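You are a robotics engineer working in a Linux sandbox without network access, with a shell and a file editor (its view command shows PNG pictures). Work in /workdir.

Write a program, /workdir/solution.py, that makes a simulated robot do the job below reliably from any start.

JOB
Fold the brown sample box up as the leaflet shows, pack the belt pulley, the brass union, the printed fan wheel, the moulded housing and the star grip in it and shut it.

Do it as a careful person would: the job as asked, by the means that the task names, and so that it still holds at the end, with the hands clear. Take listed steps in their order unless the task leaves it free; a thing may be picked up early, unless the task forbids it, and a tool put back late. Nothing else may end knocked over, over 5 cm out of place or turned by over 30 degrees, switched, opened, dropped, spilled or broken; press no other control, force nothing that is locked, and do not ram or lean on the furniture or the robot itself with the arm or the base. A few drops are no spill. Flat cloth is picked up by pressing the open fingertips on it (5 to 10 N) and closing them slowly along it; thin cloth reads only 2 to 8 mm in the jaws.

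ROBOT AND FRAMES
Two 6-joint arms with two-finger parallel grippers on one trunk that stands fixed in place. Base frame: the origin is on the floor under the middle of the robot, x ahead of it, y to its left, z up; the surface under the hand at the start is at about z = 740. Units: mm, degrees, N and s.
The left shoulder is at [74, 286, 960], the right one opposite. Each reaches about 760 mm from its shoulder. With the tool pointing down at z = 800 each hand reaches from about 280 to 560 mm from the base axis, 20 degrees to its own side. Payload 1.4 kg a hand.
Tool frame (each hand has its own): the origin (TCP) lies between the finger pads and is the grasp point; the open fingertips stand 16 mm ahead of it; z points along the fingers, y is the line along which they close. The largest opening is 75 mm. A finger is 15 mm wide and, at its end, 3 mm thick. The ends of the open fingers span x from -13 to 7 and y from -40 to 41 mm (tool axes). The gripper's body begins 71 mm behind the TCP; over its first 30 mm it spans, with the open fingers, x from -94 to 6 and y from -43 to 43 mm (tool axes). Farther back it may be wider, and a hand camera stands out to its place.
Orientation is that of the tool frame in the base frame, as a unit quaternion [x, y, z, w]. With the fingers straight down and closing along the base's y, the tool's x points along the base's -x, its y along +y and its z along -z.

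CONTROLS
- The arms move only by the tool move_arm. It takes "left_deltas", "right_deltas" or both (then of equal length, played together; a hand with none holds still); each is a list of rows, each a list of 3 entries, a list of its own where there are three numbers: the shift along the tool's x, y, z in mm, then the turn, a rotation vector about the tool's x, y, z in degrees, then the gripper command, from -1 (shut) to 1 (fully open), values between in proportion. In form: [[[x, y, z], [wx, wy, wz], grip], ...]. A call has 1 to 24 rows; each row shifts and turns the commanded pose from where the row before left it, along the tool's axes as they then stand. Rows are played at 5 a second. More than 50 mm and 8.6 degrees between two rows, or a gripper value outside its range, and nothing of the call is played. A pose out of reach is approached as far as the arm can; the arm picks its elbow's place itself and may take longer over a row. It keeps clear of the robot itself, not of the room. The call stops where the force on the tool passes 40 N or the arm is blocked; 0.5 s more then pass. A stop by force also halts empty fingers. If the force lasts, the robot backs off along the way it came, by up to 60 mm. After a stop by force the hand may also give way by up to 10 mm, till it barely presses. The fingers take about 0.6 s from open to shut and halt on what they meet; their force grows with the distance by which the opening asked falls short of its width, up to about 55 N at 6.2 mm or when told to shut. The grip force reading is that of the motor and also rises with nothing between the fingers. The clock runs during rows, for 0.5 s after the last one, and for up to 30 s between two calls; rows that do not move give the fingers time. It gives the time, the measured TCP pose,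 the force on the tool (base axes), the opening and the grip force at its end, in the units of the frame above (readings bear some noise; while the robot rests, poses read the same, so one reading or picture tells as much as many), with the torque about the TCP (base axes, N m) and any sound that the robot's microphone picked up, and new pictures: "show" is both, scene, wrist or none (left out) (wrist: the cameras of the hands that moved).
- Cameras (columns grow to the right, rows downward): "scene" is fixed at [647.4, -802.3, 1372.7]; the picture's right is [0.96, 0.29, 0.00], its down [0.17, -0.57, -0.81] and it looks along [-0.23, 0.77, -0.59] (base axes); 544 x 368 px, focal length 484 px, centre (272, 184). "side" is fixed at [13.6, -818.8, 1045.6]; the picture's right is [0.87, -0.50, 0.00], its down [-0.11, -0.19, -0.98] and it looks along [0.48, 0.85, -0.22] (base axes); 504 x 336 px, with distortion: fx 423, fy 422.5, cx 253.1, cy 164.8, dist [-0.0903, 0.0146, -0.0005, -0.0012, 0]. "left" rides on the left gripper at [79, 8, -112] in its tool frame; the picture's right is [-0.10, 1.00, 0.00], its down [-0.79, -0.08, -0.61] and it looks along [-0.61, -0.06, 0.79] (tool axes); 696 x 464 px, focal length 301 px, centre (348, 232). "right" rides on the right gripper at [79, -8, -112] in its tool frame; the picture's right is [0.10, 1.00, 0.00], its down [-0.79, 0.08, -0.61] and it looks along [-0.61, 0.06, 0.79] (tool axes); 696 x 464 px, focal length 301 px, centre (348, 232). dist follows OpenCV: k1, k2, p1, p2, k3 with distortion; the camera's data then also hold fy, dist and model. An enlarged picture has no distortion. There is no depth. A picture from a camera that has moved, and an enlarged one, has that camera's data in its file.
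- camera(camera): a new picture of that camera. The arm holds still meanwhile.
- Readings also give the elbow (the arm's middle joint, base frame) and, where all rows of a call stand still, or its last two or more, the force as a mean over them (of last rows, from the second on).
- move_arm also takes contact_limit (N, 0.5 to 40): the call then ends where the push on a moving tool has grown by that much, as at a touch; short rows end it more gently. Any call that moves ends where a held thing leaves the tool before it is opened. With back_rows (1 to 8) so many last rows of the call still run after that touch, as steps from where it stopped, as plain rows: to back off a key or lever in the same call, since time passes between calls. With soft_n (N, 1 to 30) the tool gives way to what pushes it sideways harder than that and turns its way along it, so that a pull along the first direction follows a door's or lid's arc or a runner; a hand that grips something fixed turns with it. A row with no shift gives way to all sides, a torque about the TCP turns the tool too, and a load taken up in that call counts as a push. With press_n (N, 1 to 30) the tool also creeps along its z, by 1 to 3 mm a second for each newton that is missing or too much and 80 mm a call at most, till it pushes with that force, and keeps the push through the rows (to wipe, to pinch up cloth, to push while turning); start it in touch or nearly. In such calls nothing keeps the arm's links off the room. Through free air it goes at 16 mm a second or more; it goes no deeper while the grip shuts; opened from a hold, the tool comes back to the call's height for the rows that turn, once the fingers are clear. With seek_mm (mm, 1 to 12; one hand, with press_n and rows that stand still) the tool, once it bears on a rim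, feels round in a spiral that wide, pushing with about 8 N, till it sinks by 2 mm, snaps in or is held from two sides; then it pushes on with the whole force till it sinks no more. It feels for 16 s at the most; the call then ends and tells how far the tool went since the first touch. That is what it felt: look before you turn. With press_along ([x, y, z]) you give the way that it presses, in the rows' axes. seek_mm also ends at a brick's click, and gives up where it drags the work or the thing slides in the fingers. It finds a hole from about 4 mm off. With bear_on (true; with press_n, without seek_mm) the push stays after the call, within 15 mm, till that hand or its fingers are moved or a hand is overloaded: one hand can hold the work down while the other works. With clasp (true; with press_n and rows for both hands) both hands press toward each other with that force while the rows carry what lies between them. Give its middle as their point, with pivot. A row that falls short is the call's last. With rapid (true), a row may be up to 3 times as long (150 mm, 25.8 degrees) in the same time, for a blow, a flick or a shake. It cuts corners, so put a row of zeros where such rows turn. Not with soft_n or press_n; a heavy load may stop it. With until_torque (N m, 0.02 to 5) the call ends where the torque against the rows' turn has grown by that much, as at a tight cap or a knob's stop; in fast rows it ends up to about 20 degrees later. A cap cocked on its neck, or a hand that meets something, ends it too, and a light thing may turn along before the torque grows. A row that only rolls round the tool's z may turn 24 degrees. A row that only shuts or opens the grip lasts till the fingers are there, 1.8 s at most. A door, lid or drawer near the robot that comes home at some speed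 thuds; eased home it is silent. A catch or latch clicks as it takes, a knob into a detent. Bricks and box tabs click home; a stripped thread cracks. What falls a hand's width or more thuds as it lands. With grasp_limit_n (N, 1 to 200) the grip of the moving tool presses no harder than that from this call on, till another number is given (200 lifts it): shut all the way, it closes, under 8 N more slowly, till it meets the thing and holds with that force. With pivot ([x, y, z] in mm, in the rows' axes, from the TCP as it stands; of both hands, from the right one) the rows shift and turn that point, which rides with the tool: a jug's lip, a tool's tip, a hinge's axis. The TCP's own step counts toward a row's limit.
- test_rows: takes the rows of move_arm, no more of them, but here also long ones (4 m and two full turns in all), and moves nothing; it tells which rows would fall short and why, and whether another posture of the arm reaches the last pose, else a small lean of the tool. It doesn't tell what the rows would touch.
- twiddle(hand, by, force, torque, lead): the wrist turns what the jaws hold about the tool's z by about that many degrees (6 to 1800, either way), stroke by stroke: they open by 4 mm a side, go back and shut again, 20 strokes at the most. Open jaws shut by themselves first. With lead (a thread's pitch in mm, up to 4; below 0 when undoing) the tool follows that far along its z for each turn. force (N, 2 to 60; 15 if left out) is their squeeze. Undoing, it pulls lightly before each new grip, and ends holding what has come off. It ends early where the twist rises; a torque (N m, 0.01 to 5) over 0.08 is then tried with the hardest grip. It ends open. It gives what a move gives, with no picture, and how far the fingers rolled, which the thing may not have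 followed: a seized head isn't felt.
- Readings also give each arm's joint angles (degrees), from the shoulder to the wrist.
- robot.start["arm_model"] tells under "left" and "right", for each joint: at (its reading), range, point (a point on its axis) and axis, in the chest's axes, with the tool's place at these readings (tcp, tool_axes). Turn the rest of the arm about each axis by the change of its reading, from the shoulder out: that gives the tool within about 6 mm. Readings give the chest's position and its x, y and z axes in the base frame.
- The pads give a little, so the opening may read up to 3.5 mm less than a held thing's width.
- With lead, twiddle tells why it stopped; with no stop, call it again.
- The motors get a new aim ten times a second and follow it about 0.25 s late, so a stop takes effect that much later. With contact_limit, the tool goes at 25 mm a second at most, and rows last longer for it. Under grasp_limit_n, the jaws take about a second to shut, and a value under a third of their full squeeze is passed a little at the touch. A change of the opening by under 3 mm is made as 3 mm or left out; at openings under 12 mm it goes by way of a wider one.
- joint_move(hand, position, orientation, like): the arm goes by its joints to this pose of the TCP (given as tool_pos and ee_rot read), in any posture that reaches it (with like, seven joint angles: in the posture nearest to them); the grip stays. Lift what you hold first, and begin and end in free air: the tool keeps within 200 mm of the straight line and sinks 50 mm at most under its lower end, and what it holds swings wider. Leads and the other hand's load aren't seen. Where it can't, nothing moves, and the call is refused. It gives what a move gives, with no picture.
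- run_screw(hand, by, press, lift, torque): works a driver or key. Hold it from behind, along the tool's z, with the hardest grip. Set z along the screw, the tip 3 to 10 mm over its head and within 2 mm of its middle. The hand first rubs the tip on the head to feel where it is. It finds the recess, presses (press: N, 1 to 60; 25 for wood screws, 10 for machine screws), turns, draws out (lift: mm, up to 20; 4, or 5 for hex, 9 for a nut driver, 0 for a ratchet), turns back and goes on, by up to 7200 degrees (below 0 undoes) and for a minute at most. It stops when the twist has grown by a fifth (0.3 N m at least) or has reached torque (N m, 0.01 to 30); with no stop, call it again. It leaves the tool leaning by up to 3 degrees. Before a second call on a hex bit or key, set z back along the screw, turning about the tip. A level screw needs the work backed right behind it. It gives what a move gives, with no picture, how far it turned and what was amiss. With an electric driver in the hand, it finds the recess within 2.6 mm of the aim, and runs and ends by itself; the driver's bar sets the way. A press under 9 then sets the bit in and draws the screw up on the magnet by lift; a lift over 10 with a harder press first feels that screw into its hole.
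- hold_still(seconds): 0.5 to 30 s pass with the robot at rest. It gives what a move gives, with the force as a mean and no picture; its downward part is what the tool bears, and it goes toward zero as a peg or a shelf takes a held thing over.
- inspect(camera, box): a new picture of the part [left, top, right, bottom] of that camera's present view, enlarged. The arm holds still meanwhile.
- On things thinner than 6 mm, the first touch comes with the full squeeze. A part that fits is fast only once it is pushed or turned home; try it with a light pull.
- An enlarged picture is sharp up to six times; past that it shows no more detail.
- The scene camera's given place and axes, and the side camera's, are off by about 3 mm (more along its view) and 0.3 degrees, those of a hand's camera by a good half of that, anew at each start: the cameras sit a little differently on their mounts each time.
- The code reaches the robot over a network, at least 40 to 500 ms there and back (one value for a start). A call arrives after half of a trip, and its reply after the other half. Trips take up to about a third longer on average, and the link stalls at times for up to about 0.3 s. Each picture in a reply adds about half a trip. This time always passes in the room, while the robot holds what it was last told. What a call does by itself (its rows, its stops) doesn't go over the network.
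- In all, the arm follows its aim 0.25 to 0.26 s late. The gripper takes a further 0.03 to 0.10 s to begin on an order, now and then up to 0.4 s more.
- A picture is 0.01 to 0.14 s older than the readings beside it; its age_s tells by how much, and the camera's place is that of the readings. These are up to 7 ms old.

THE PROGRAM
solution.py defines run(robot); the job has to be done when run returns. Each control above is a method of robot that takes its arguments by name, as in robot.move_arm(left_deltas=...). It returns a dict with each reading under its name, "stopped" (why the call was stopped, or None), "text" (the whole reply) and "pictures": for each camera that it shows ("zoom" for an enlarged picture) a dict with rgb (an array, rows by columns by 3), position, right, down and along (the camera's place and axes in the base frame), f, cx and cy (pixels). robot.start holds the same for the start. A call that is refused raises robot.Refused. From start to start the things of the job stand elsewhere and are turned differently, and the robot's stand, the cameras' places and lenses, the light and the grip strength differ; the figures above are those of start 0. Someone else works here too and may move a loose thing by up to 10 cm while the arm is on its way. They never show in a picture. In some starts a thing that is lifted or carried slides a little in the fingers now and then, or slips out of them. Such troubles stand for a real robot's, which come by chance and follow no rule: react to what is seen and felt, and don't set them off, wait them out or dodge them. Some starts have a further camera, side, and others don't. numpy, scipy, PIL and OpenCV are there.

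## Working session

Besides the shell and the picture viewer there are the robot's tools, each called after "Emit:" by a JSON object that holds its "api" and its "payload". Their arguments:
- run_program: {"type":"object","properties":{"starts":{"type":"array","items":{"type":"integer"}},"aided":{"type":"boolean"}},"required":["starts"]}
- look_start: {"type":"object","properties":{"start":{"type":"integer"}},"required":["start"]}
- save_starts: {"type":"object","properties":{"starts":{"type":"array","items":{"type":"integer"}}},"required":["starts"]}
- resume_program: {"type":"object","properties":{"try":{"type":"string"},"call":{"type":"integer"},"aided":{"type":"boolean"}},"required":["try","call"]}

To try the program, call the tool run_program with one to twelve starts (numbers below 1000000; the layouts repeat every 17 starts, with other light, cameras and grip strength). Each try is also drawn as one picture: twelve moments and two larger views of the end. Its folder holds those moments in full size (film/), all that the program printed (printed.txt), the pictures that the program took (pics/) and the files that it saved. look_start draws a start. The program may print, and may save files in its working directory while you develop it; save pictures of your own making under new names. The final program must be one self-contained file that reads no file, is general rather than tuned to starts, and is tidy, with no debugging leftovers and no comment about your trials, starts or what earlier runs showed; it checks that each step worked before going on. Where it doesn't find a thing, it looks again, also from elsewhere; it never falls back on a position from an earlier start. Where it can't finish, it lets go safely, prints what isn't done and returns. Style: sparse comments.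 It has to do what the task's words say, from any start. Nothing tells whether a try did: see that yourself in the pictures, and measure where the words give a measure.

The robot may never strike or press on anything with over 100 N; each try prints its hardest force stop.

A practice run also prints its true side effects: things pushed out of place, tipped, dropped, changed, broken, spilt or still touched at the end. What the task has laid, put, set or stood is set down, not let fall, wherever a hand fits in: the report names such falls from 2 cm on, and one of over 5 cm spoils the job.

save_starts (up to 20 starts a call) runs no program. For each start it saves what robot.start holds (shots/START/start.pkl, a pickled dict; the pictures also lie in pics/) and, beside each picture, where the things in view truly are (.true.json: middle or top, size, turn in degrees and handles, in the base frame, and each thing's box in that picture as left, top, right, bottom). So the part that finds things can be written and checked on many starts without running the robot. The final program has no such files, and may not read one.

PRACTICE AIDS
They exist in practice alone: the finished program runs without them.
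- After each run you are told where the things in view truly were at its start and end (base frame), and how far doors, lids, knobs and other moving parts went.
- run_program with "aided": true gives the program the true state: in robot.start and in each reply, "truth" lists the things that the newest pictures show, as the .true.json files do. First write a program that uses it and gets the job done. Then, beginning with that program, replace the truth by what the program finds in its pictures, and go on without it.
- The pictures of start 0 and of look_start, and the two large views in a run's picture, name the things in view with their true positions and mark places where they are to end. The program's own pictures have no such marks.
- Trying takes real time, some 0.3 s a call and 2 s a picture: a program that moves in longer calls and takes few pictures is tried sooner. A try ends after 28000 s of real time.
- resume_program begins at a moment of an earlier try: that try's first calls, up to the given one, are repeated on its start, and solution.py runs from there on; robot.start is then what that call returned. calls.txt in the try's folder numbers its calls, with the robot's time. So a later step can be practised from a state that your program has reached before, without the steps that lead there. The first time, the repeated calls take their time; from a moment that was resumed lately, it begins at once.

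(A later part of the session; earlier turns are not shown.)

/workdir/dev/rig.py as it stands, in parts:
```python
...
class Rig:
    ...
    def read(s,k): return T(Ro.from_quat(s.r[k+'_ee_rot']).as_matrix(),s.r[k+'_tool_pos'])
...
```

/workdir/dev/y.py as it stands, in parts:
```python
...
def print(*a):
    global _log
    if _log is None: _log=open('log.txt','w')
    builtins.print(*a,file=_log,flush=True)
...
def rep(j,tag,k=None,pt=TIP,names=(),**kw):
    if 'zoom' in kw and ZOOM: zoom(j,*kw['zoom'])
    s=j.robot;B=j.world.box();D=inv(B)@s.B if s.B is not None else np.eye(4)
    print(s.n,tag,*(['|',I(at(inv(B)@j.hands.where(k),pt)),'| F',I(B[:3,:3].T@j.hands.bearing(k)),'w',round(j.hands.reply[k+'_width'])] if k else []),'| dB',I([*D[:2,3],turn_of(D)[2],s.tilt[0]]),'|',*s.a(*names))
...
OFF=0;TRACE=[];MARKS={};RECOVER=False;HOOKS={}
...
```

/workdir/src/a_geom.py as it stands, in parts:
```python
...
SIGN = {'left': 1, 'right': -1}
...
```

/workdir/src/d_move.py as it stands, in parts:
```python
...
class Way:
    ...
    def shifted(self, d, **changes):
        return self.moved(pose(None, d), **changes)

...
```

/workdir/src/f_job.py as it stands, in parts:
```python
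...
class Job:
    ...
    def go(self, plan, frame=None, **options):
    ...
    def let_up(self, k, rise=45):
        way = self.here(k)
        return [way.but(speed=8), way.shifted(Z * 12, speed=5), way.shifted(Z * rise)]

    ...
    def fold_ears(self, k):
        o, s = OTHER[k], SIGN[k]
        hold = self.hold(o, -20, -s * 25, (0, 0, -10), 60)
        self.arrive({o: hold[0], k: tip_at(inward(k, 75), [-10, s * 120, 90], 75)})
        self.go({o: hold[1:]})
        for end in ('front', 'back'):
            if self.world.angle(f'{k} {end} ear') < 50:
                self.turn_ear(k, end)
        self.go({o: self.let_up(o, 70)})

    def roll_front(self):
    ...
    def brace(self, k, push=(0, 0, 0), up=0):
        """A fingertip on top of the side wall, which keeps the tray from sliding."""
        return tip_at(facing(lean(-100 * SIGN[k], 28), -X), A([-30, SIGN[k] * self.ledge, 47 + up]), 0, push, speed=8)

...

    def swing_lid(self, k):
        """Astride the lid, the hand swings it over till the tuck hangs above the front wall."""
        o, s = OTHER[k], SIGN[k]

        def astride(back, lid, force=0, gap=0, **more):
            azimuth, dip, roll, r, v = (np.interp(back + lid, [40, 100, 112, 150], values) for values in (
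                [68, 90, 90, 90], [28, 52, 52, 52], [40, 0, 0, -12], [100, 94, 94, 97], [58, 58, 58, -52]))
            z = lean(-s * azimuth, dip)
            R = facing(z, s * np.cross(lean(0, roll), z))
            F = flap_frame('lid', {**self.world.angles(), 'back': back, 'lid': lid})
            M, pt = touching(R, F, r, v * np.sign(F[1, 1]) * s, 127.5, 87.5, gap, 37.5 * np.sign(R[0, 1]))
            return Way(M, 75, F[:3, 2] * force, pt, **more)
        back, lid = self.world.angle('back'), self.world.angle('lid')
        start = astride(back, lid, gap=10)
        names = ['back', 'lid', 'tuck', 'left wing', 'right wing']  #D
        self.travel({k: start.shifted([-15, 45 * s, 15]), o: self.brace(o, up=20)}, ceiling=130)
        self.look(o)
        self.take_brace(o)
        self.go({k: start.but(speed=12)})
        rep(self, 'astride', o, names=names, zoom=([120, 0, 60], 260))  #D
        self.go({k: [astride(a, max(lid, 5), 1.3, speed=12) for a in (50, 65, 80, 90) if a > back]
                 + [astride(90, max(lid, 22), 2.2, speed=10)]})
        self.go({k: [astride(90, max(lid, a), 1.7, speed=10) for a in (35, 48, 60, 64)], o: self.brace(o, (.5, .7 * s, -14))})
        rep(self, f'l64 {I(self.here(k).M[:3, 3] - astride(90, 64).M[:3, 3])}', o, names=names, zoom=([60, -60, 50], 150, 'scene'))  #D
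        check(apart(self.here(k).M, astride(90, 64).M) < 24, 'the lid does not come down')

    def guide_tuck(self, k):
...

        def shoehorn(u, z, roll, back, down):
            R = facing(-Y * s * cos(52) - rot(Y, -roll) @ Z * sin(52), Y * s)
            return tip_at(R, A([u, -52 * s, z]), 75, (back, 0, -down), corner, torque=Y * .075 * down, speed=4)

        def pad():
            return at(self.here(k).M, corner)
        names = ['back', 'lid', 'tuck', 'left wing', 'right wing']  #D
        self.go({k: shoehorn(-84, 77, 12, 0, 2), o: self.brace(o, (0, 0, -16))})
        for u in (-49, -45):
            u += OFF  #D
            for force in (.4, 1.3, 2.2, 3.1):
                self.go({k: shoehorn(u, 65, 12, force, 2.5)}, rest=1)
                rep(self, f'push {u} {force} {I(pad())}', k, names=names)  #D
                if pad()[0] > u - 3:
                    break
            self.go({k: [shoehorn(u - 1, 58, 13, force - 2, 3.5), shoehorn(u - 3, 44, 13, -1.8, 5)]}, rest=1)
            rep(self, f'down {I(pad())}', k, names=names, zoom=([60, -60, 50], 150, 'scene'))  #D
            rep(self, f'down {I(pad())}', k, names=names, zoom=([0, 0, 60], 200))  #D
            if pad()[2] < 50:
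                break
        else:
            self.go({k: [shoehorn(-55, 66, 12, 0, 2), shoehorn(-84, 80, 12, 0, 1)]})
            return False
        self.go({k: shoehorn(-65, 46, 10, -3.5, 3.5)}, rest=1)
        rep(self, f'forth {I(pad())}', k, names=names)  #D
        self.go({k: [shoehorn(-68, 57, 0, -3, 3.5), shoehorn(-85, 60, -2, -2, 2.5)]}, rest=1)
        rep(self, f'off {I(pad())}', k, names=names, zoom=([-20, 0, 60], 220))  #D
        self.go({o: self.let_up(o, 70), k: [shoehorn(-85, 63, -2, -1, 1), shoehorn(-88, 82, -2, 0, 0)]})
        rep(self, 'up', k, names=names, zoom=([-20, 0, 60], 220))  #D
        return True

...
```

Emit:
{"api": "resume_program", "payload": {"try": "078_start1725", "call": 272, "aided": true}}

```text
start 1725: the program ran to its end; ended at 922 s after 30 calls; force stops 0; side effects: none; picture: runs/082_start1725/film.png
truly, at the start (base frame, mm): brown sample box middle [392.0, -5.0, 741.0], turned -97.0 degrees; belt pulley middle [305.0, 290.0, 748.0], turned -91.0 degrees; brown sample box inside top [394.0, -5.0, 743.0], turned -97.0 degrees; brass union middle [390.0, 301.0, 749.0], turned -5.0 degrees; printed fan wheel middle [242.0, -178.0, 749.0], turned -111.0 degrees; moulded housing middle [409.0, -207.0, 748.0], turned 101.0 degrees; star grip middle [349.0, -298.0, 749.0], turned -94.0 degrees; brown sample box right front ear middle [284.0, -107.0, 741.0], turned to -0.0 degrees (shut 90.0, open 0.0); brown sample box left front ear middle [313.0, 120.0, 741.0], turned to -0.0 degrees (shut 90.0, open 0.0); brown sample box inner wall middle [250.0, 13.0, 741.0], turned to 0.0 degrees (shut 90.0, open 0.0); brown sample box wall top middle [276.0, 9.0, 741.0], turned to -0.0 degrees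 (shut 90.0, open 0.0); brown sample box right side middle [378.0, -119.0, 741.0], turned to 0.0 degrees (shut 90.0, open 0.0); brown sample box front wall middle [301.0, 6.0, 741.0], turned to -0.0 degrees (shut 90.0, open 0.0); brown sample box left side middle [407.0, 108.0, 741.0], turned to 0.0 degrees (shut 90.0, open 0.0); brown sample box right back ear middle [468.0, -130.0, 741.0], turned to 0.0 degrees (shut 90.0, open 0.0); brown sample box back wall middle [483.0, -17.0, 741.0], turned to -0.0 degrees (shut 90.0, open 0.0)
truly, at the end (base frame, mm): brown sample box middle [342.0, 4.0, 741.0], turned -89.0 degrees; belt pulley middle [317.0, 56.0, 751.0], turned 149.0 degrees; brown sample box inside top [344.0, 4.0, 743.0], turned -89.0 degrees; brass union middle [368.0, 30.0, 752.0], turned -89.0 degrees; printed fan wheel middle [317.0, -46.0, 752.0], turned -61.0 degrees; moulded housing middle [317.0, 5.0, 751.0], turned -90.0 degrees; star grip middle [368.0, -14.0, 752.0], turned 73.0 degrees; brown sample box left side middle [341.0, 96.0, 764.0], turned to 89.2 degrees (shut 90.0, open 0.0); brown sample box left front ear middle [275.0, 67.0, 764.0], turned to 89.6 degrees (shut 90.0, open 0.0); brown sample box left lid wing middle [429.0, 88.0, 843.0], turned to 103.3 degrees (shut 90.0, open 0.0); brown sample box wall top middle [276.0, 4.0, 787.0], turned to 86.1 degrees (shut 90.0, open 0.0); brown sample box left back ear middle [407.0, 71.0, 764.0], turned to 90.0 degrees (shut 90.0, open 0.0); brown sample box inner wall middle [280.0, 4.0, 765.0], turned to 92.9 degrees (shut 90.0, open 0.0); brown sample box front wall middle [273.0, 4.0, 764.0], turned to 89.4 degrees (shut 90.0, open 0.0); brown sample box lid flap middle [434.0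, 5.0, 912.0], turned to 65.4 degrees (shut 90.0, open 0.0); brown sample box lid middle [446.0, 5.0, 839.0], turned to 37.2 degrees (shut 90.0, open 0.0)
truly, parts that move: brown sample box right front ear turns from 90 (shut) to 0 (open) degrees: -0 at the start, -0 to 89.6 on the way, 89.6 at the end; brown sample box left front ear turns from 90 (shut) to 0 (open) degrees: -0 at the start, -0 to 89.6 on the way, 89.6 at the end; brown sample box inner wall turns from 90 (shut) to 0 (open) degrees: 0 at the start, 0 to 92.9 on the way, 92.9 at the end; brown sample box wall top turns from 90 (shut) to 0 (open) degrees: -0 at the start, -0 to 86.1 on the way, 86.1 at the end; brown sample box right side turns from 90 (shut) to 0 (open) degrees: 0 at the start, 0 to 89.3 on the way, 89.3 at the end; brown sample box front wall turns from 90 (shut) to 0 (open) degrees: -0 at the start, -0 to 89.4 on the way, 89.4 at the end; brown sample box left side turns from 90 (shut) to 0 (open) degrees: 0 at the start, 0 to 89.4 on the way, 89.2 at the end; brown sample box right back ear turns from 90 (shut) to 0 (open) degrees: 0 at the start, 0 to 89.7 on the way, 89.7 at the end
```

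```bash
cd /workdir && dev/lg 1 | grep -v "CLASH.*box" | cut -c1-150 | head -40; ls $(ls -d runs/* | tail -1)/pics | tail -20 | tr '\n' ' '; cat dev/sheet.py | head -20
```

```text
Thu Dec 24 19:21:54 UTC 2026
== runs/082_start1725
# shut 272 849
275 nudged | 157 75 84 | F 2 -1 -1 w 0 | dB 12 1 0 0 | 111.7 101.3 26.3 -1.2 64.8
278 looked | 94 102 101 | F 2 -1 0 w 74 | dB 12 1 -0 0 | 103.7 100.7 27.9
281 brace | -31 85 47 | F 2 -1 -15 w 0 | dB 12 1 -0 0 |
283 astride | -31 86 47 | F 2 -0 -14 w 0 | dB 12 1 -0 0 | (27.9) -1.2 64.8 (103.7) 100.7
286 l64 -2 -1 2 | -31 85 47 | F 0 -1 -14 w 0 | dB 11 1 -0 0 | (27.9) 63.0 64.6 103.4 (100.6)
288 push -49 0.4 -54 50 66 | -18 54 75 | F 3 1 -2 w 75 | dB 11 1 -0 0 | (27.9) 63.6 91.7 103.4 (100.6)
289 push -49 1.3 -52 50 67 | -15 54 76 | F 2 1 -3 w 75 | dB 11 1 -0 0 | (27.9) 64.1 91.3 103.4 (100.6)
291 down -53 54 60 | -17 58 71 | F 4 6 -14 w 75 | dB 12 1 -0 0 | (27.9) 68.2 92.3 103.3 (100.6)
292 down -53 54 60 | -17 58 71 | F 4 6 -14 w 75 | dB 12 1 -0 0 | (27.9) 68.3 92.3 103.3 (100.6)
293 push -45 0.4 -51 51 67 | -14 55 76 | F 2 1 -2 w 75 | dB 12 2 -0 0 | (27.9) 65.3 93.0 103.3 (100.6)
294 push -45 1.3 -50 51 67 | -13 55 76 | F 1 -0 0 w 75 | dB 12 2 -0 0 | (27.9) 64.9 93.0 103.3 (100.6)
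295 push -45 2.2 -46 51 68 | -10 54 77 | F 2 1 -2 w 75 | dB 12 2 -0 0 | (27.9) 63.3 93.4 103.3 (100.6)
297 down -48 54 61 | -12 58 71 | F 4 4 -14 w 75 | dB 13 2 -0 0 | (27.9) 66.3 95.7 103.3 (100.6)
298 down -48 54 61 | -12 58 71 | F 4 4 -14 w 75 | dB 13 2 -0 0 | (27.9) 66.3 95.7 103.3 (100.6)
FAILED 302 the tuck does not go in ['shut']
329_left.json 329_left.png 329_right.json 329_right.png 330_zoom.json 330_zoom.png 332_left.json 332_left.png 335_zoom.json 335_zoom.png 338_zoom.json 338_zoom.png 344_zoom.json 344_zoom.png 345_zoom.json 345_zoom.png 350_zoom.json 350_zoom.png 351_zoom.json 351_zoom.png import sys,glob,cv2,numpy as np,os
run=sorted(glob.glob('/workdir/runs/'+(sys.argv[1] if sys.argv[1]!='.' else '')+'*'))[-1];pat=sys.argv[2];sel=sys.argv[3] if len(sys.argv)>3 else ':';cols=int(sys.argv[4]) if len(sys.argv)>4 else 4
f=sorted(glob.glob(run+'/film/*.png')) if pat=='film' else sorted([x for p in pat.split(',') for x in glob.glob(run+'/pics/*'+p+'*.png')],key=lambda x:int(os.path.basename(x).split('_')[0]))
if sel.startswith('n'): 
    a,b=[int(x) for x in sel[1:].split('-')];f=[x for x in f if a<=int(os.path.basename(x).split('_')[0])<=b]
else: f=eval('f['+sel+']') if ':' in sel else [f[int(i)] for i in sel.split(',')]
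w=min(696,1600//cols);h=w*2//3;ims=[]
for x in f:
    im=cv2.resize(cv2.imread(x),(w,h),interpolation=cv2.INTER_AREA);cv2.putText(im,os.path.basename(x)[:-4],(3,15),0,.5,(0,0,255),1);ims.append(im)
while len(ims)%cols: ims.append(ims[0]*0)
cv2.imwrite('/workdir/tmp/a.png',np.vstack([np.hstack(ims[i:i+cols]) for i in range(0,len(ims),cols)]));print(run,len(f))
```

```bash
cd /workdir && python3 dev/sheet.py . zoom -6: 3
```

```text
/workdir/runs/082_start1725 6
```

View /workdir/tmp/a.png

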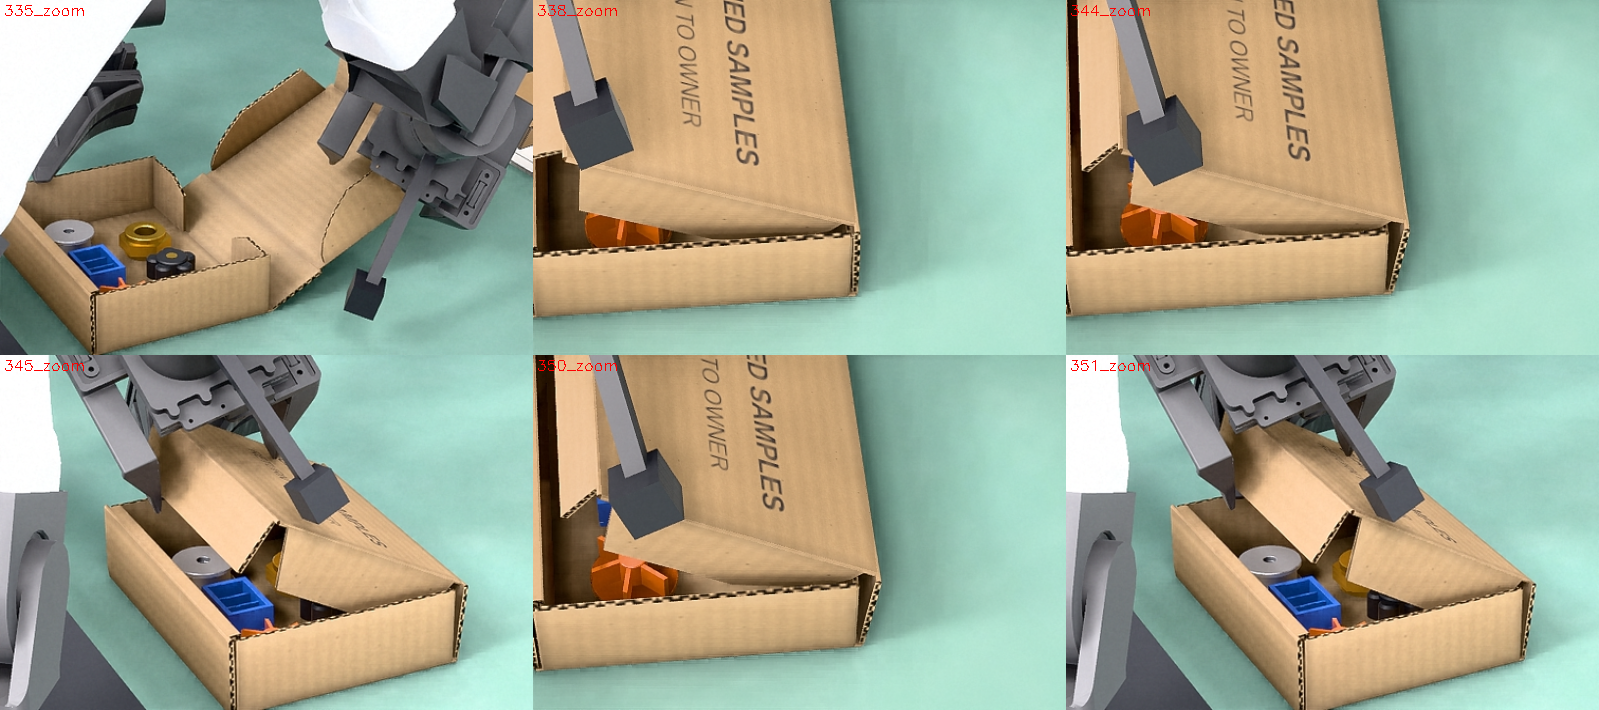

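```bash
cd /workdir && python3 - <<'E'
s=open('src/f_job.py').read()
a=s.index("        self.go({k: shoehorn(-84, 77, 12, 0, 2), o:");b=s.index("        self.go({k: shoehorn(-65, 46, 10, -3.5, 3.5)}, rest=1)")
new='''        for u, z in ((-49, 59.5), (-46, 56.5), (-46, 62.5)):
            u, z = u + OFF[0], z + OFF[1]  #D
            self.go({k: shoehorn(-84, z + 15, 12, 0, 2), o: self.brace(o, (0, 0, -16))}, rest=1)
            lead = z + 14 - pad()[2]
            rep(self, f'before {I(pad())}', k, names=names)  #D
            for force in (.4, 1.3, 2.2, 3.1):
                self.go({k: shoehorn(u, z + 2 + np.clip(lead, -6, 6), 12, force, 2.5)}, rest=1)
                lead += .7 * (z - pad()[2])
                rep(self, f'push {u} {force} {I(pad())}', k, names=names)  #D
                if pad()[0] > u - 3:
                    break
            rep(self, 'pushed', names=names, zoom=([60, -60, 50], 150, 'scene'))  #D
            if pad()[0] > -60:
                self.go({k: [shoehorn(u - 1, z - 5, 13, force - 2, 3.5), shoehorn(u - 3, 44, 13, -1.8, 5)]}, rest=1)
                rep(self, f'down {I(pad())}', k, names=names, zoom=([0, 0, 60], 200))  #D
                if pad()[2] < 50:
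                    break
            self.go({k: [shoehorn(-60, 66, 12, -1, 2), shoehorn(-84, 77, 12, -1, 2)]})
        else:
            return False
'''
s=s[:a]+new+s[b:]
open('src/f_job.py','w').write(s)
E
sed -i 's/OFF=0;/OFF=(0,0);/' dev/y.py; dev/shutb ZOOM=False TRIES=1
```

```text
(no output)
```

Emit:
{"api": "resume_program", "payload": {"try": "078_start1725", "call": 272, "aided": true}}

```text
start 1725: the program ran to its end; ended at 921 s after 23 calls; force stops 0; side effects: return box flap is still touched; picture: runs/083_start1725/film.png
truly, at the start (base frame, mm): brown sample box middle [392.0, -5.0, 741.0], turned -97.0 degrees; belt pulley middle [305.0, 290.0, 748.0], turned -91.0 degrees; brown sample box inside top [394.0, -5.0, 743.0], turned -97.0 degrees; brass union middle [390.0, 301.0, 749.0], turned -5.0 degrees; printed fan wheel middle [242.0, -178.0, 749.0], turned -111.0 degrees; moulded housing middle [409.0, -207.0, 748.0], turned 101.0 degrees; star grip middle [349.0, -298.0, 749.0], turned -94.0 degrees; brown sample box right front ear middle [284.0, -107.0, 741.0], turned to -0.0 degrees (shut 90.0, open 0.0); brown sample box left front ear middle [313.0, 120.0, 741.0], turned to -0.0 degrees (shut 90.0, open 0.0); brown sample box inner wall middle [250.0, 13.0, 741.0], turned to 0.0 degrees (shut 90.0, open 0.0); brown sample box wall top middle [276.0, 9.0, 741.0], turned to -0.0 degrees (shut 90.0, open 0.0); brown sample box right side middle [378.0, -119.0, 741.0], turned to 0.0 degrees (shut 90.0, open 0.0); brown sample box front wall middle [301.0, 6.0, 741.0], turned to -0.0 degrees (shut 90.0, open 0.0); brown sample box left side middle [407.0, 108.0, 741.0], turned to 0.0 degrees (shut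 90.0, open 0.0); brown sample box right back ear middle [468.0, -130.0, 741.0], turned to 0.0 degrees (shut 90.0, open 0.0); brown sample box back wall middle [483.0, -17.0, 741.0], turned to -0.0 degrees (shut 90.0, open 0.0)
truly, at the end (base frame, mm): brown sample box middle [353.0, -7.0, 741.0], turned -89.0 degrees; belt pulley middle [328.0, 45.0, 751.0], turned 149.0 degrees; brown sample box inside top [354.0, -7.0, 743.0], turned -89.0 degrees; brass union middle [379.0, 19.0, 752.0], turned -90.0 degrees; printed fan wheel middle [326.0, -57.0, 752.0], turned -61.0 degrees; moulded housing middle [327.0, -5.0, 751.0], turned -90.0 degrees; star grip middle [379.0, -26.0, 752.0], turned 73.0 degrees; brown sample box right lid wing middle [422.0, -91.0, 828.0], turned to 100.1 degrees (shut 90.0, open 0.0); brown sample box left lid wing middle [420.0, 77.0, 828.0], turned to 102.9 degrees (shut 90.0, open 0.0); brown sample box right side middle [354.0, -99.0, 764.0], turned to 89.1 degrees (shut 90.0, open 0.0); brown sample box left side middle [352.0, 85.0, 764.0], turned to 88.9 degrees (shut 90.0, open 0.0); brown sample box right back ear middle [420.0, -73.0, 764.0], turned to 88.1 degrees (shut 90.0, open 0.0); brown sample box lid flap middle [400.0, -7.0, 894.0], turned to 63.2 degrees (shut 90.0, open 0.0); brown sample box left back ear middle [418.0, 60.0, 764.0], turned to 88.1 degrees (shut 90.0, open 0.0); brown sample box right front ear middle [287.0, -71.0, 764.0], turned to 89.6 degrees (shut 90.0, open 0.0); brown sample box lid middle [438.0, -6.0, 830.0], turned to 70.2 degrees (shut 90.0, open 0.0)
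truly, parts that move: brown sample box right front ear turns from 90 (shut) to 0 (open) degrees: -0 at the start, -0 to 89.6 on the way, 89.6 at the end; brown sample box left front ear turns from 90 (shut) to 0 (open) degrees: -0 at the start, -0 to 89.6 on the way, 89.6 at the end; brown sample box inner wall turns from 90 (shut) to 0 (open) degrees: 0 at the start, 0 to 92.9 on the way, 92.9 at the end; brown sample box wall top turns from 90 (shut) to 0 (open) degrees: -0 at the start, -0 to 86.2 on the way, 86.2 at the end; brown sample box right side turns from 90 (shut) to 0 (open) degrees: 0 at the start, 0 to 89.3 on the way, 89.1 at the end; brown sample box front wall turns from 90 (shut) to 0 (open) degrees: -0 at the start, -0 to 89.4 on the way, 89.4 at the end; brown sample box left side turns from 90 (shut) to 0 (open) degrees: 0 at the start, 0 to 89.5 on the way, 88.9 at the end; brown sample box right back ear turns from 90 (shut) to 0 (open) degrees: 0 at the start, 0 to 89.7 on the way, 88.1 at the end
```

```bash
cd /workdir && dev/lg 1 | grep -v "CLASH.*box" | cut -c1-150 | head -40
```

```text
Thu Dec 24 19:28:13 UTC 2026
== runs/083_start1725
# shut 272 849
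274 nudged | 157 73 84 | F 2 -1 -1 w 0 | dB 12 1 0 0 | 111.3 100.9 26.2 -1.2 64.8
276 looked | 94 103 101 | F 2 -1 0 w 74 | dB 12 1 0 0 | 103.7 100.7 27.9
279 brace | -33 86 47 | F 3 -0 -15 w 0 | dB 12 1 0 0 |
280 astride | -33 86 47 | F 0 -1 -13 w 0 | dB 12 1 0 0 | (27.9) -1.2 64.8 (103.7) 100.7
282 l64 -2 -2 1 | -32 86 47 | F 2 2 -14 w 0 | dB 11 -0 -1 0 | (27.9) 63.5 64.6 103.4 (100.6)
283 before -88 46 73 | -51 50 82 | F -1 0 -1 w 75 | dB 11 -0 -1 0 | (27.9) 64.5 64.6 103.4 (100.6)
284 push -49 0.4 -54 49 64 | -18 53 73 | F 2 2 -3 w 75 | dB 11 1 -1 0 | (27.9) 67.6 93.7 103.4 (100.6)
285 push -49 1.3 -52 49 62 | -16 53 72 | F 2 1 -3 w 75 | dB 11 1 -1 0 | (27.9) 67.8 96.4 103.4 (100.6)
286 push -49 2.2 -49 49 60 | -12 53 69 | F 2 0 -4 w 75 | dB 11 1 -1 0 | (27.9) 67.9 101.9 103.4 (100.6)
286 pushed | dB 11 1 -1 0 | (27.9) 67.9 101.9 103.4 (100.6)
287 down -59 51 45 | -23 55 55 | F -0 1 -6 w 75 | dB 11 1 -1 0 | (27.9) 78.1 103.1 103.3 (100.6)
288 forth -59 51 46 | -23 55 56 | F -5 -1 -1 w 75 | dB 11 1 -1 0 | (27.9) 78.3 102.8 103.3 (100.6)
289 off -82 52 61 | -45 56 63 | F -3 -2 -1 w 75 | dB 11 1 -1 0 | (27.9) 82.1 95.8 110.0 (100.6)
290 up | -51 58 88 | F -1 1 1 w 75 | dB 10 -0 0 0 | (27.9) 72.7 65.7 103.5 (100.6)
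291 pressed | -55 3 54 | F 1 0 -12 w 26 | dB 8 -5 2 0 | (27.9) 91.1 6.3 102.9 100.1
  look 295 left [158  41] [-5.6 10.3 -0.1]
  look 295 right [212  51] [ 0.4 -0.4 -0.1]
  refold back 20178 18 (27.9)
  refold lid 1884 66 70.3
295 seen 42 66 | dB 17 0 0 0 | (27.9) 70.3
FAILED 295 the card has sprung back ['check']
```

```bash
cd /workdir && python3 - <<'E'
s=open('src/f_job.py').read()
s=s.replace("""        self.go({o: self.let_up(o, 70), k: [shoehorn(-85, 63, -2, -1, 1), shoehorn(-88, 82, -2, 0, 0)]})
""","""        self.drop_brace(o)
        self.go({k: shoehorn(-85, 51, -2, -1, 7)}, rest=1)
        rep(self, f'low {I(pad())}', k, names=names)  #D
        self.go({k: [shoehorn(-85, 55, -2, 0, 1), shoehorn(-85, 80, -2, 0, 0)]})
""")
s=s.replace("""                self.go({o: self.let_up(o, 70)})
""","""                self.drop_brace(o)
""")
s=s.replace("""    def swing_lid(self, k):""","""    def drop_brace(self, k):
        way = self.brace(k)
        self.go({k: [way, way.shifted([0, 16 * SIGN[k], 8]), way.shifted([0, 35 * SIGN[k], 70], speed=30)]})

    def swing_lid(self, k):""")
open('src/f_job.py','w').write(s)
E
dev/shutb ZOOM=False TRIES=1
```

```text
(no output)
```

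Emit:
{"api": "resume_program", "payload": {"try": "078_start1725", "call": 272, "aided": true}}

```text
start 1725: the program ran to its end; ended at 926 s after 24 calls; force stops 0; side effects: none; picture: runs/084_start1725/film.png
truly, at the start (base frame, mm): brown sample box middle [392.0, -5.0, 741.0], turned -97.0 degrees; belt pulley middle [305.0, 290.0, 748.0], turned -91.0 degrees; brown sample box inside top [394.0, -5.0, 743.0], turned -97.0 degrees; brass union middle [390.0, 301.0, 749.0], turned -5.0 degrees; printed fan wheel middle [242.0, -178.0, 749.0], turned -111.0 degrees; moulded housing middle [409.0, -207.0, 748.0], turned 101.0 degrees; star grip middle [349.0, -298.0, 749.0], turned -94.0 degrees; brown sample box right front ear middle [284.0, -107.0, 741.0], turned to -0.0 degrees (shut 90.0, open 0.0); brown sample box left front ear middle [313.0, 120.0, 741.0], turned to -0.0 degrees (shut 90.0, open 0.0); brown sample box inner wall middle [250.0, 13.0, 741.0], turned to 0.0 degrees (shut 90.0, open 0.0); brown sample box wall top middle [276.0, 9.0, 741.0], turned to -0.0 degrees (shut 90.0, open 0.0); brown sample box right side middle [378.0, -119.0, 741.0], turned to 0.0 degrees (shut 90.0, open 0.0); brown sample box front wall middle [301.0, 6.0, 741.0], turned to -0.0 degrees (shut 90.0, open 0.0); brown sample box left side middle [407.0, 108.0, 741.0], turned to 0.0 degrees (shut 90.0, open 0.0); brown sample box right back ear middle [468.0, -130.0, 741.0], turned to 0.0 degrees (shut 90.0, open 0.0); brown sample box back wall middle [483.0, -17.0, 741.0], turned to -0.0 degrees (shut 90.0, open 0.0)
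truly, at the end (base frame, mm): brown sample box middle [335.0, 0.0, 741.0], turned -89.0 degrees; belt pulley middle [310.0, 52.0, 751.0], turned 150.0 degrees; brown sample box inside top [337.0, 0.0, 743.0], turned -89.0 degrees; brass union middle [361.0, 26.0, 752.0], turned -89.0 degrees; moulded housing middle [310.0, 1.0, 751.0], turned -89.0 degrees; star grip middle [362.0, -18.0, 752.0], turned 74.0 degrees; brown sample box right lid wing middle [341.0, -84.0, 769.0], turned to 100.4 degrees (shut 90.0, open 0.0); brown sample box left lid wing middle [338.0, 83.0, 770.0], turned to 103.4 degrees (shut 90.0, open 0.0); brown sample box right side middle [337.0, -91.0, 764.0], turned to 89.4 degrees (shut 90.0, open 0.0); brown sample box left side middle [333.0, 92.0, 764.0], turned to 89.4 degrees (shut 90.0, open 0.0); brown sample box left back ear middle [400.0, 68.0, 764.0], turned to 89.4 degrees (shut 90.0, open 0.0); brown sample box right back ear middle [402.0, -65.0, 764.0], turned to 89.4 degrees (shut 90.0, open 0.0); brown sample box lid middle [342.0, 0.0, 786.0], turned to 93.1 degrees (shut 90.0, open 0.0); brown sample box back wall middle [405.0, 2.0, 764.0], turned to 87.3 degrees (shut 90.0, open 0.0); brown sample box wall top middle [269.0, -1.0, 787.0], turned to 86.3 degrees (shut 90.0, open 0.0); brown sample box lid flap middle [277.0, -1.0, 767.0], turned to 86.4 degrees (shut 90.0, open 0.0)
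truly, parts that move: brown sample box right front ear turns from 90 (shut) to 0 (open) degrees: -0 at the start, -0 to -0 on the way, -0 at the end; brown sample box left front ear turns from 90 (shut) to 0 (open) degrees: -0 at the start, -0 to 89.6 on the way, 89.6 at the end; brown sample box inner wall turns from 90 (shut) to 0 (open) degrees: 0 at the start, 0 to 92.9 on the way, 92.8 at the end; brown sample box wall top turns from 90 (shut) to 0 (open) degrees: -0 at the start, -0 to 86.3 on the way, 86.3 at the end; brown sample box right side turns from 90 (shut) to 0 (open) degrees: 0 at the start, 0 to 89.5 on the way, 89.4 at the end; brown sample box front wall turns from 90 (shut) to 0 (open) degrees: -0 at the start, -0 to 89.4 on the way, 89.4 at the end; brown sample box left side turns from 90 (shut) to 0 (open) degrees: 0 at the start, 0 to 89.5 on the way, 89.4 at the end; brown sample box right back ear turns from 90 (shut) to 0 (open) degrees: 0 at the start, 0 to 89.7 on the way, 89.4 at the end
```

Emit:
{"api": "resume_program", "payload": {"try": "078_start1721", "call": 220, "aided": true}}

```text
start 1721: the program ran to its end; ended at 742 s after 24 calls; force stops 0; side effects: none; picture: runs/085_start1721/film.png
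truly, at the start (base frame, mm): brown sample box middle [415.0, -12.0, 741.0], turned -87.0 degrees; belt pulley middle [312.0, 252.0, 748.0], turned -93.0 degrees; brown sample box inside top [417.0, -12.0, 743.0], turned -87.0 degrees; brass union middle [420.0, 229.0, 749.0], turned -16.0 degrees; printed fan wheel middle [243.0, -194.0, 749.0], turned -96.0 degrees; moulded housing middle [393.0, -239.0, 748.0], turned 61.0 degrees; star grip middle [308.0, -313.0, 749.0], turned -71.0 degrees; brown sample box left front ear middle [314.0, 96.0, 741.0], turned to -0.0 degrees (shut 90.0, open 0.0); brown sample box left side middle [408.0, 102.0, 741.0], turned to 0.0 degrees (shut 90.0, open 0.0); brown sample box front wall middle [324.0, -18.0, 741.0], turned to -0.0 degrees (shut 90.0, open 0.0); brown sample box wall top middle [298.0, -20.0, 741.0], turned to -0.0 degrees (shut 90.0, open 0.0); brown sample box inner wall middle [272.0, -21.0, 741.0], turned to 0.0 degrees (shut 90.0, open 0.0); brown sample box right front ear middle [328.0, -132.0, 741.0], turned to -0.0 degrees (shut 90.0, open 0.0); brown sample box left back ear middle [499.0, 107.0, 741.0], turned to 0.0 degrees (shut 90.0, open 0.0); brown sample box right side middle [422.0, -126.0, 741.0], turned to 0.0 degrees (shut 90.0, open 0.0); brown sample box back wall middle [507.0, -7.0, 741.0], turned to -0.0 degrees (shut 90.0, open 0.0)
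truly, at the end (base frame, mm): belt pulley middle [315.0, 57.0, 751.0], turned 168.0 degrees; brown sample box inside top [342.0, 2.0, 743.0], turned -88.0 degrees; brass union middle [366.0, 33.0, 752.0], turned -87.0 degrees; brown sample box right lid wing middle [349.0, -82.0, 766.0], turned to 99.5 degrees (shut 90.0, open 0.0); brown sample box left lid wing middle [342.0, 85.0, 767.0], turned to 103.2 degrees (shut 90.0, open 0.0); brown sample box right side middle [344.0, -89.0, 764.0], turned to 90.8 degrees (shut 90.0, open 0.0); brown sample box left side middle [337.0, 93.0, 764.0], turned to 91.5 degrees (shut 90.0, open 0.0); brown sample box left back ear middle [404.0, 70.0, 763.0], turned to 89.5 degrees (shut 90.0, open 0.0); brown sample box lid middle [348.0, 2.0, 783.0], turned to 95.5 degrees (shut 90.0, open 0.0); brown sample box back wall middle [411.0, 5.0, 764.0], turned to 87.4 degrees (shut 90.0, open 0.0); brown sample box wall top middle [275.0, -1.0, 787.0], turned to 83.5 degrees (shut 90.0, open 0.0); brown sample box lid flap middle [283.0, 0.0, 762.0], turned to 84.1 degrees (shut 90.0, open 0.0); brown sample box inner wall middle [278.0, 0.0, 765.0], turned to 95.6 degrees (shut 90.0, open 0.0); brown sample box front wall middle [271.0, -1.0, 764.0], turned to 89.4 degrees (shut 90.0, open 0.0); sample box leaflet middle [821.0, -82.0, 873.0], turned -91.0 degrees
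truly, parts that move: brown sample box left front ear turns from 90 (shut) to 0 (open) degrees: -0 at the start, -0 to 89.6 on the way, 89.6 at the end; brown sample box left side turns from 90 (shut) to 0 (open) degrees: 0 at the start, 0 to 91.7 on the way, 91.5 at the end; brown sample box front wall turns from 90 (shut) to 0 (open) degrees: -0 at the start, -0 to 89.4 on the way, 89.4 at the end; brown sample box wall top turns from 90 (shut) to 0 (open) degrees: -0 at the start, -0 to 83.5 on the way, 83.5 at the end; brown sample box inner wall turns from 90 (shut) to 0 (open) degrees: 0 at the start, 0 to 95.6 on the way, 95.6 at the end; brown sample box right front ear turns from 90 (shut) to 0 (open) degrees: -0 at the start, -0 to -0 on the way, -0 at the end; brown sample box left back ear turns from 90 (shut) to 0 (open) degrees: 0 at the start, 0 to 90.1 on the way, 89.5 at the end; brown sample box right side turns from 90 (shut) to 0 (open) degrees: 0 at the start, 0 to 90.9 on the way, 90.8 at the end
```

```bash
cd /workdir && dev/lg 2 | grep -v "CLASH.*box" | cut -c1-150 | head -50
```

```text
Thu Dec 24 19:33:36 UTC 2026
== runs/084_start1725
# shut 272 849
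274 nudged | 158 72 85 | F -2 2 1 w 0 | dB 12 1 0 0 | 103.8 100.9 27.9 -1.3 64.8
276 looked | 94 103 101 | F 2 -1 0 w 74 | dB 12 1 0 0 | 103.7 100.8 27.9
279 brace | -31 85 47 | F 0 -1 -14 w 0 | dB 12 1 0 0 |
280 astride | -31 85 47 | F 0 -1 -14 w 0 | dB 12 1 0 0 | (27.9) -1.3 64.8 (103.7) 100.7
282 l64 -2 -2 2 | -31 85 47 | F 1 2 -14 w 0 | dB 11 1 -1 0 | (27.9) 62.9 64.6 103.4 (100.6)
283 before -87 47 74 | -51 51 83 | F -2 -0 -1 w 75 | dB 11 1 -1 0 | (27.9) 63.6 64.6 103.4 (100.6)
284 push -49 0.4 -52 50 65 | -16 54 74 | F 2 2 -3 w 75 | dB 11 1 -1 0 | (27.9) 66.3 94.1 103.4 (100.6)
285 push -49 1.3 -50 50 63 | -14 54 72 | F 2 0 -3 w 75 | dB 11 1 -1 0 | (27.9) 66.6 97.5 103.4 (100.6)
285 pushed | dB 11 1 -1 0 | (27.9) 66.6 97.5 103.4 (100.6)
286 down -60 52 46 | -24 56 56 | F -1 1 -8 w 75 | dB 11 1 0 0 | (27.9) 79.1 100.9 103.3 (100.6)
287 forth -60 53 47 | -24 57 57 | F -5 -2 -1 w 75 | dB 11 1 -1 0 | (27.9) 78.9 100.2 103.3 (100.6)
288 off -84 51 63 | -46 55 64 | F 1 2 -2 w 75 | dB 11 1 -1 0 | (27.9) 81.8 96.0 109.7 (100.6)
290 low -96 46 53 | -58 50 52 | F 1 1 -6 w 75 | dB 6 -2 1 0 | (27.9) 92.0 88.2 103.4 (100.6)
291 up | -49 58 84 | F 1 -0 2 w 75 | dB 6 -2 1 0 | (27.9) 92.9 87.2 103.4 (100.6)
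292 pressed | -58 -5 51 | F -2 0 -11 w 26 | dB 6 -2 1 0 | (27.9) 93.0 86.6 103.4 100.4
  look 296 left [160   2] [ 8.9  2.7 -0.1]
296 seen 88 90 | dB 12 1 -0 0 | 87.3 93.1
== runs/085_start1721
# shut 220 670
222 nudged | 154 76 83 | F 1 -2 -1 w 0 | dB -3 4 1 0 | 111.9 107.1 27.4 -1.1 64.9
224 looked | 93 106 95 | F -0 -0 -0 w 74 | dB -3 4 1 0 | 103.6 99.9 28.3
227 brace | -31 85 48 | F 5 -2 -18 w 0 | dB -4 4 1 0 |
228 astride | -31 86 49 | F 4 -0 -17 w 0 | dB -4 4 1 0 | (28.3) -1.1 64.9 (103.6) 99.8
230 l64 1 -2 0 | -30 85 49 | F 2 0 -15 w 0 | dB -4 3 0 0 | (28.3) 63.8 64.6 103.4 (99.7)
231 before -85 47 72 | -48 50 81 | F -2 -0 -1 w 75 | dB -4 3 0 0 | (28.3) 64.4 64.6 103.4 (99.7)
232 push -49 0.4 -53 48 61 | -16 52 70 | F 2 1 -2 w 75 | dB -4 3 0 0 | (28.3) 64.8 100.7 103.4 (99.7)
233 push -49 1.3 -49 48 61 | -13 52 70 | F 5 1 -3 w 75 | dB -4 3 0 0 | (28.3) 66.3 101.3 103.4 (99.7)
233 pushed | dB -4 3 0 0 | (28.3) 66.3 101.3 103.4 (99.7)
234 down -57 49 44 | -21 53 54 | F -0 0 -7 w 75 | dB -4 3 0 0 | (28.3) 79.1 104.8 106.2 (99.7)
235 forth -57 49 44 | -21 53 54 | F -5 -0 -1 w 75 | dB -4 3 0 0 | (28.3) 79.2 104.5 106.2 (99.7)
236 off -79 52 62 | -42 55 62 | F -8 -3 -2 w 75 | dB -5 3 0 0 | (28.3) 82.5 95.6 114.5 (99.7)
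238 low -93 45 52 | -56 49 51 | F 0 1 -10 w 75 | dB -7 1 1 0 | (28.3) 95.0 84.8 103.4 (99.7)
239 up | -45 56 83 | F 2 2 -1 w 75 | dB -7 1 1 0 | (28.3) 95.5 84.1 103.3 (99.7)
240 pressed | -55 -6 51 | F 1 2 -11 w 26 | dB -7 1 1 0 | (28.3) 95.5 84.1 (103.3) 99.5
244 seen 89 91 | dB -3 4 0 0 | 87.4 95.5
```

```bash
cd /workdir && cat > tmp/off.py <<'E'
def _h(j):
    global OFF
    OFF={220:(7,0),304:(0,-6),272:(-8,2)}[j.robot.n];print('OFF',OFF)
HOOKS['shut']=_h
E
dev/shutb ZOOM=False TRIES=2 add=tmp/off.py
```

```text
(no output)
```

Emit:
{"api": "resume_program", "payload": {"try": "078_start1725", "call": 272, "aided": true}}

```text
start 1725: the program ran to its end; ended at 942 s after 30 calls; force stops 0; side effects: none; picture: runs/086_start1725/film.png
truly, at the start (base frame, mm): brown sample box middle [392.0, -5.0, 741.0], turned -97.0 degrees; belt pulley middle [305.0, 290.0, 748.0], turned -91.0 degrees; brown sample box inside top [394.0, -5.0, 743.0], turned -97.0 degrees; brass union middle [390.0, 301.0, 749.0], turned -5.0 degrees; printed fan wheel middle [242.0, -178.0, 749.0], turned -111.0 degrees; moulded housing middle [409.0, -207.0, 748.0], turned 101.0 degrees; star grip middle [349.0, -298.0, 749.0], turned -94.0 degrees; brown sample box right front ear middle [284.0, -107.0, 741.0], turned to -0.0 degrees (shut 90.0, open 0.0); brown sample box left front ear middle [313.0, 120.0, 741.0], turned to -0.0 degrees (shut 90.0, open 0.0); brown sample box inner wall middle [250.0, 13.0, 741.0], turned to 0.0 degrees (shut 90.0, open 0.0); brown sample box wall top middle [276.0, 9.0, 741.0], turned to -0.0 degrees (shut 90.0, open 0.0); brown sample box right side middle [378.0, -119.0, 741.0], turned to 0.0 degrees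 (shut 90.0, open 0.0); brown sample box front wall middle [301.0, 6.0, 741.0], turned to -0.0 degrees (shut 90.0, open 0.0); brown sample box left side middle [407.0, 108.0, 741.0], turned to 0.0 degrees (shut 90.0, open 0.0); brown sample box right back ear middle [468.0, -130.0, 741.0], turned to 0.0 degrees (shut 90.0, open 0.0); brown sample box back wall middle [483.0, -17.0, 741.0], turned to -0.0 degrees (shut 90.0, open 0.0)
truly, at the end (base frame, mm): brown sample box middle [334.0, 2.0, 741.0], turned -88.0 degrees; belt pulley middle [308.0, 53.0, 751.0], turned 151.0 degrees; brown sample box inside top [336.0, 2.0, 743.0], turned -88.0 degrees; brass union middle [359.0, 28.0, 752.0], turned -88.0 degrees; moulded housing middle [309.0, 2.0, 751.0], turned -88.0 degrees; star grip middle [361.0, -16.0, 752.0], turned 75.0 degrees; brown sample box right lid wing middle [341.0, -82.0, 769.0], turned to 100.2 degrees (shut 90.0, open 0.0); brown sample box right side middle [337.0, -90.0, 764.0], turned to 89.4 degrees (shut 90.0, open 0.0); brown sample box left lid wing middle [336.0, 85.0, 770.0], turned to 103.4 degrees (shut 90.0, open 0.0); brown sample box left side middle [331.0, 93.0, 764.0], turned to 89.4 degrees (shut 90.0, open 0.0); brown sample box right back ear middle [402.0, -63.0, 764.0], turned to 89.4 degrees (shut 90.0, open 0.0); brown sample box left back ear middle [398.0, 70.0, 764.0], turned to 89.4 degrees (shut 90.0, open 0.0); brown sample box lid middle [341.0, 2.0, 786.0], turned to 93.2 degrees (shut 90.0, open 0.0); brown sample box back wall middle [404.0, 4.0, 764.0], turned to 87.3 degrees (shut 90.0, open 0.0); brown sample box wall top middle [268.0, -1.0, 787.0], turned to 86.3 degrees (shut 90.0, open 0.0); brown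 sample box lid flap middle [276.0, 0.0, 767.0], turned to 86.4 degrees (shut 90.0, open 0.0)
truly, parts that move: brown sample box right front ear turns from 90 (shut) to 0 (open) degrees: -0 at the start, -0 to -0 on the way, -0 at the end; brown sample box left front ear turns from 90 (shut) to 0 (open) degrees: -0 at the start, -0 to 89.6 on the way, 89.6 at the end; brown sample box inner wall turns from 90 (shut) to 0 (open) degrees: 0 at the start, 0 to 92.9 on the way, 92.8 at the end; brown sample box wall top turns from 90 (shut) to 0 (open) degrees: -0 at the start, -0 to 86.3 on the way, 86.3 at the end; brown sample box right side turns from 90 (shut) to 0 (open) degrees: 0 at the start, 0 to 89.5 on the way, 89.4 at the end; brown sample box front wall turns from 90 (shut) to 0 (open) degrees: -0 at the start, -0 to 89.4 on the way, 89.4 at the end; brown sample box left side turns from 90 (shut) to 0 (open) degrees: 0 at the start, 0 to 89.5 on the way, 89.4 at the end; brown sample box right back ear turns from 90 (shut) to 0 (open) degrees: 0 at the start, 0 to 89.7 on the way, 89.4 at the end
```

Emit:
{"api": "resume_program", "payload": {"try": "078_start1721", "call": 220, "aided": true}}

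```text
start 1721: the program ran to its end; ended at 858 s after 70 calls; force stops 0; side effects: none; picture: runs/087_start1721/film.png
truly, at the start (base frame, mm): brown sample box middle [415.0, -12.0, 741.0], turned -87.0 degrees; belt pulley middle [312.0, 252.0, 748.0], turned -93.0 degrees; brown sample box inside top [417.0, -12.0, 743.0], turned -87.0 degrees; brass union middle [420.0, 229.0, 749.0], turned -16.0 degrees; printed fan wheel middle [243.0, -194.0, 749.0], turned -96.0 degrees; moulded housing middle [393.0, -239.0, 748.0], turned 61.0 degrees; star grip middle [308.0, -313.0, 749.0], turned -71.0 degrees; brown sample box left front ear middle [314.0, 96.0, 741.0], turned to -0.0 degrees (shut 90.0, open 0.0); brown sample box left side middle [408.0, 102.0, 741.0], turned to 0.0 degrees (shut 90.0, open 0.0); brown sample box front wall middle [324.0, -18.0, 741.0], turned to -0.0 degrees (shut 90.0, open 0.0); brown sample box wall top middle [298.0, -20.0, 741.0], turned to -0.0 degrees (shut 90.0, open 0.0); brown sample box inner wall middle [272.0, -21.0, 741.0], turned to 0.0 degrees (shut 90.0, open 0.0); brown sample box right front ear middle [328.0, -132.0, 741.0], turned to -0.0 degrees (shut 90.0, open 0.0); brown sample box left back ear middle [499.0, 107.0, 741.0], turned to 0.0 degrees (shut 90.0, open 0.0); brown sample box right side middle [422.0, -126.0, 741.0], turned to 0.0 degrees (shut 90.0, open 0.0); brown sample box back wall middle [507.0, -7.0, 741.0], turned to -0.0 degrees (shut 90.0, open 0.0)
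truly, at the end (base frame, mm): belt pulley middle [315.0, 58.0, 751.0], turned 168.0 degrees; brown sample box inside top [342.0, 3.0, 743.0], turned -88.0 degrees; brass union middle [366.0, 34.0, 752.0], turned -87.0 degrees; brown sample box right lid wing middle [349.0, -81.0, 766.0], turned to 99.1 degrees (shut 90.0, open 0.0); brown sample box right side middle [344.0, -88.0, 764.0], turned to 90.5 degrees (shut 90.0, open 0.0); brown sample box left lid wing middle [342.0, 87.0, 767.0], turned to 103.2 degrees (shut 90.0, open 0.0); brown sample box left side middle [336.0, 94.0, 764.0], turned to 91.5 degrees (shut 90.0, open 0.0); brown sample box left back ear middle [403.0, 72.0, 763.0], turned to 89.5 degrees (shut 90.0, open 0.0); brown sample box lid middle [347.0, 4.0, 783.0], turned to 95.5 degrees (shut 90.0, open 0.0); brown sample box back wall middle [410.0, 6.0, 764.0], turned to 87.4 degrees (shut 90.0, open 0.0); brown sample box wall top middle [274.0, 0.0, 787.0], turned to 83.5 degrees (shut 90.0, open 0.0); brown sample box lid flap middle [283.0, 1.0, 762.0], turned to 84.1 degrees (shut 90.0, open 0.0); brown sample box inner wall middle [278.0, 1.0, 765.0], turned to 95.6 degrees (shut 90.0, open 0.0); brown sample box front wall middle [271.0, 0.0, 764.0], turned to 89.4 degrees (shut 90.0, open 0.0); sample box leaflet middle [821.0, -82.0, 873.0], turned -91.0 degrees
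truly, parts that move: brown sample box left front ear turns from 90 (shut) to 0 (open) degrees: -0 at the start, -0 to 89.6 on the way, 89.6 at the end; brown sample box left side turns from 90 (shut) to 0 (open) degrees: 0 at the start, 0 to 91.7 on the way, 91.5 at the end; brown sample box front wall turns from 90 (shut) to 0 (open) degrees: -0 at the start, -0 to 89.4 on the way, 89.4 at the end; brown sample box wall top turns from 90 (shut) to 0 (open) degrees: -0 at the start, -0 to 83.5 on the way, 83.5 at the end; brown sample box inner wall turns from 90 (shut) to 0 (open) degrees: 0 at the start, 0 to 95.6 on the way, 95.6 at the end; brown sample box right front ear turns from 90 (shut) to 0 (open) degrees: -0 at the start, -0 to 89.6 on the way, 89.6 at the end; brown sample box left back ear turns from 90 (shut) to 0 (open) degrees: 0 at the start, 0 to 90.4 on the way, 89.5 at the end; brown sample box right side turns from 90 (shut) to 0 (open) degrees: 0 at the start, 0 to 90.9 on the way, 90.5 at the end
```

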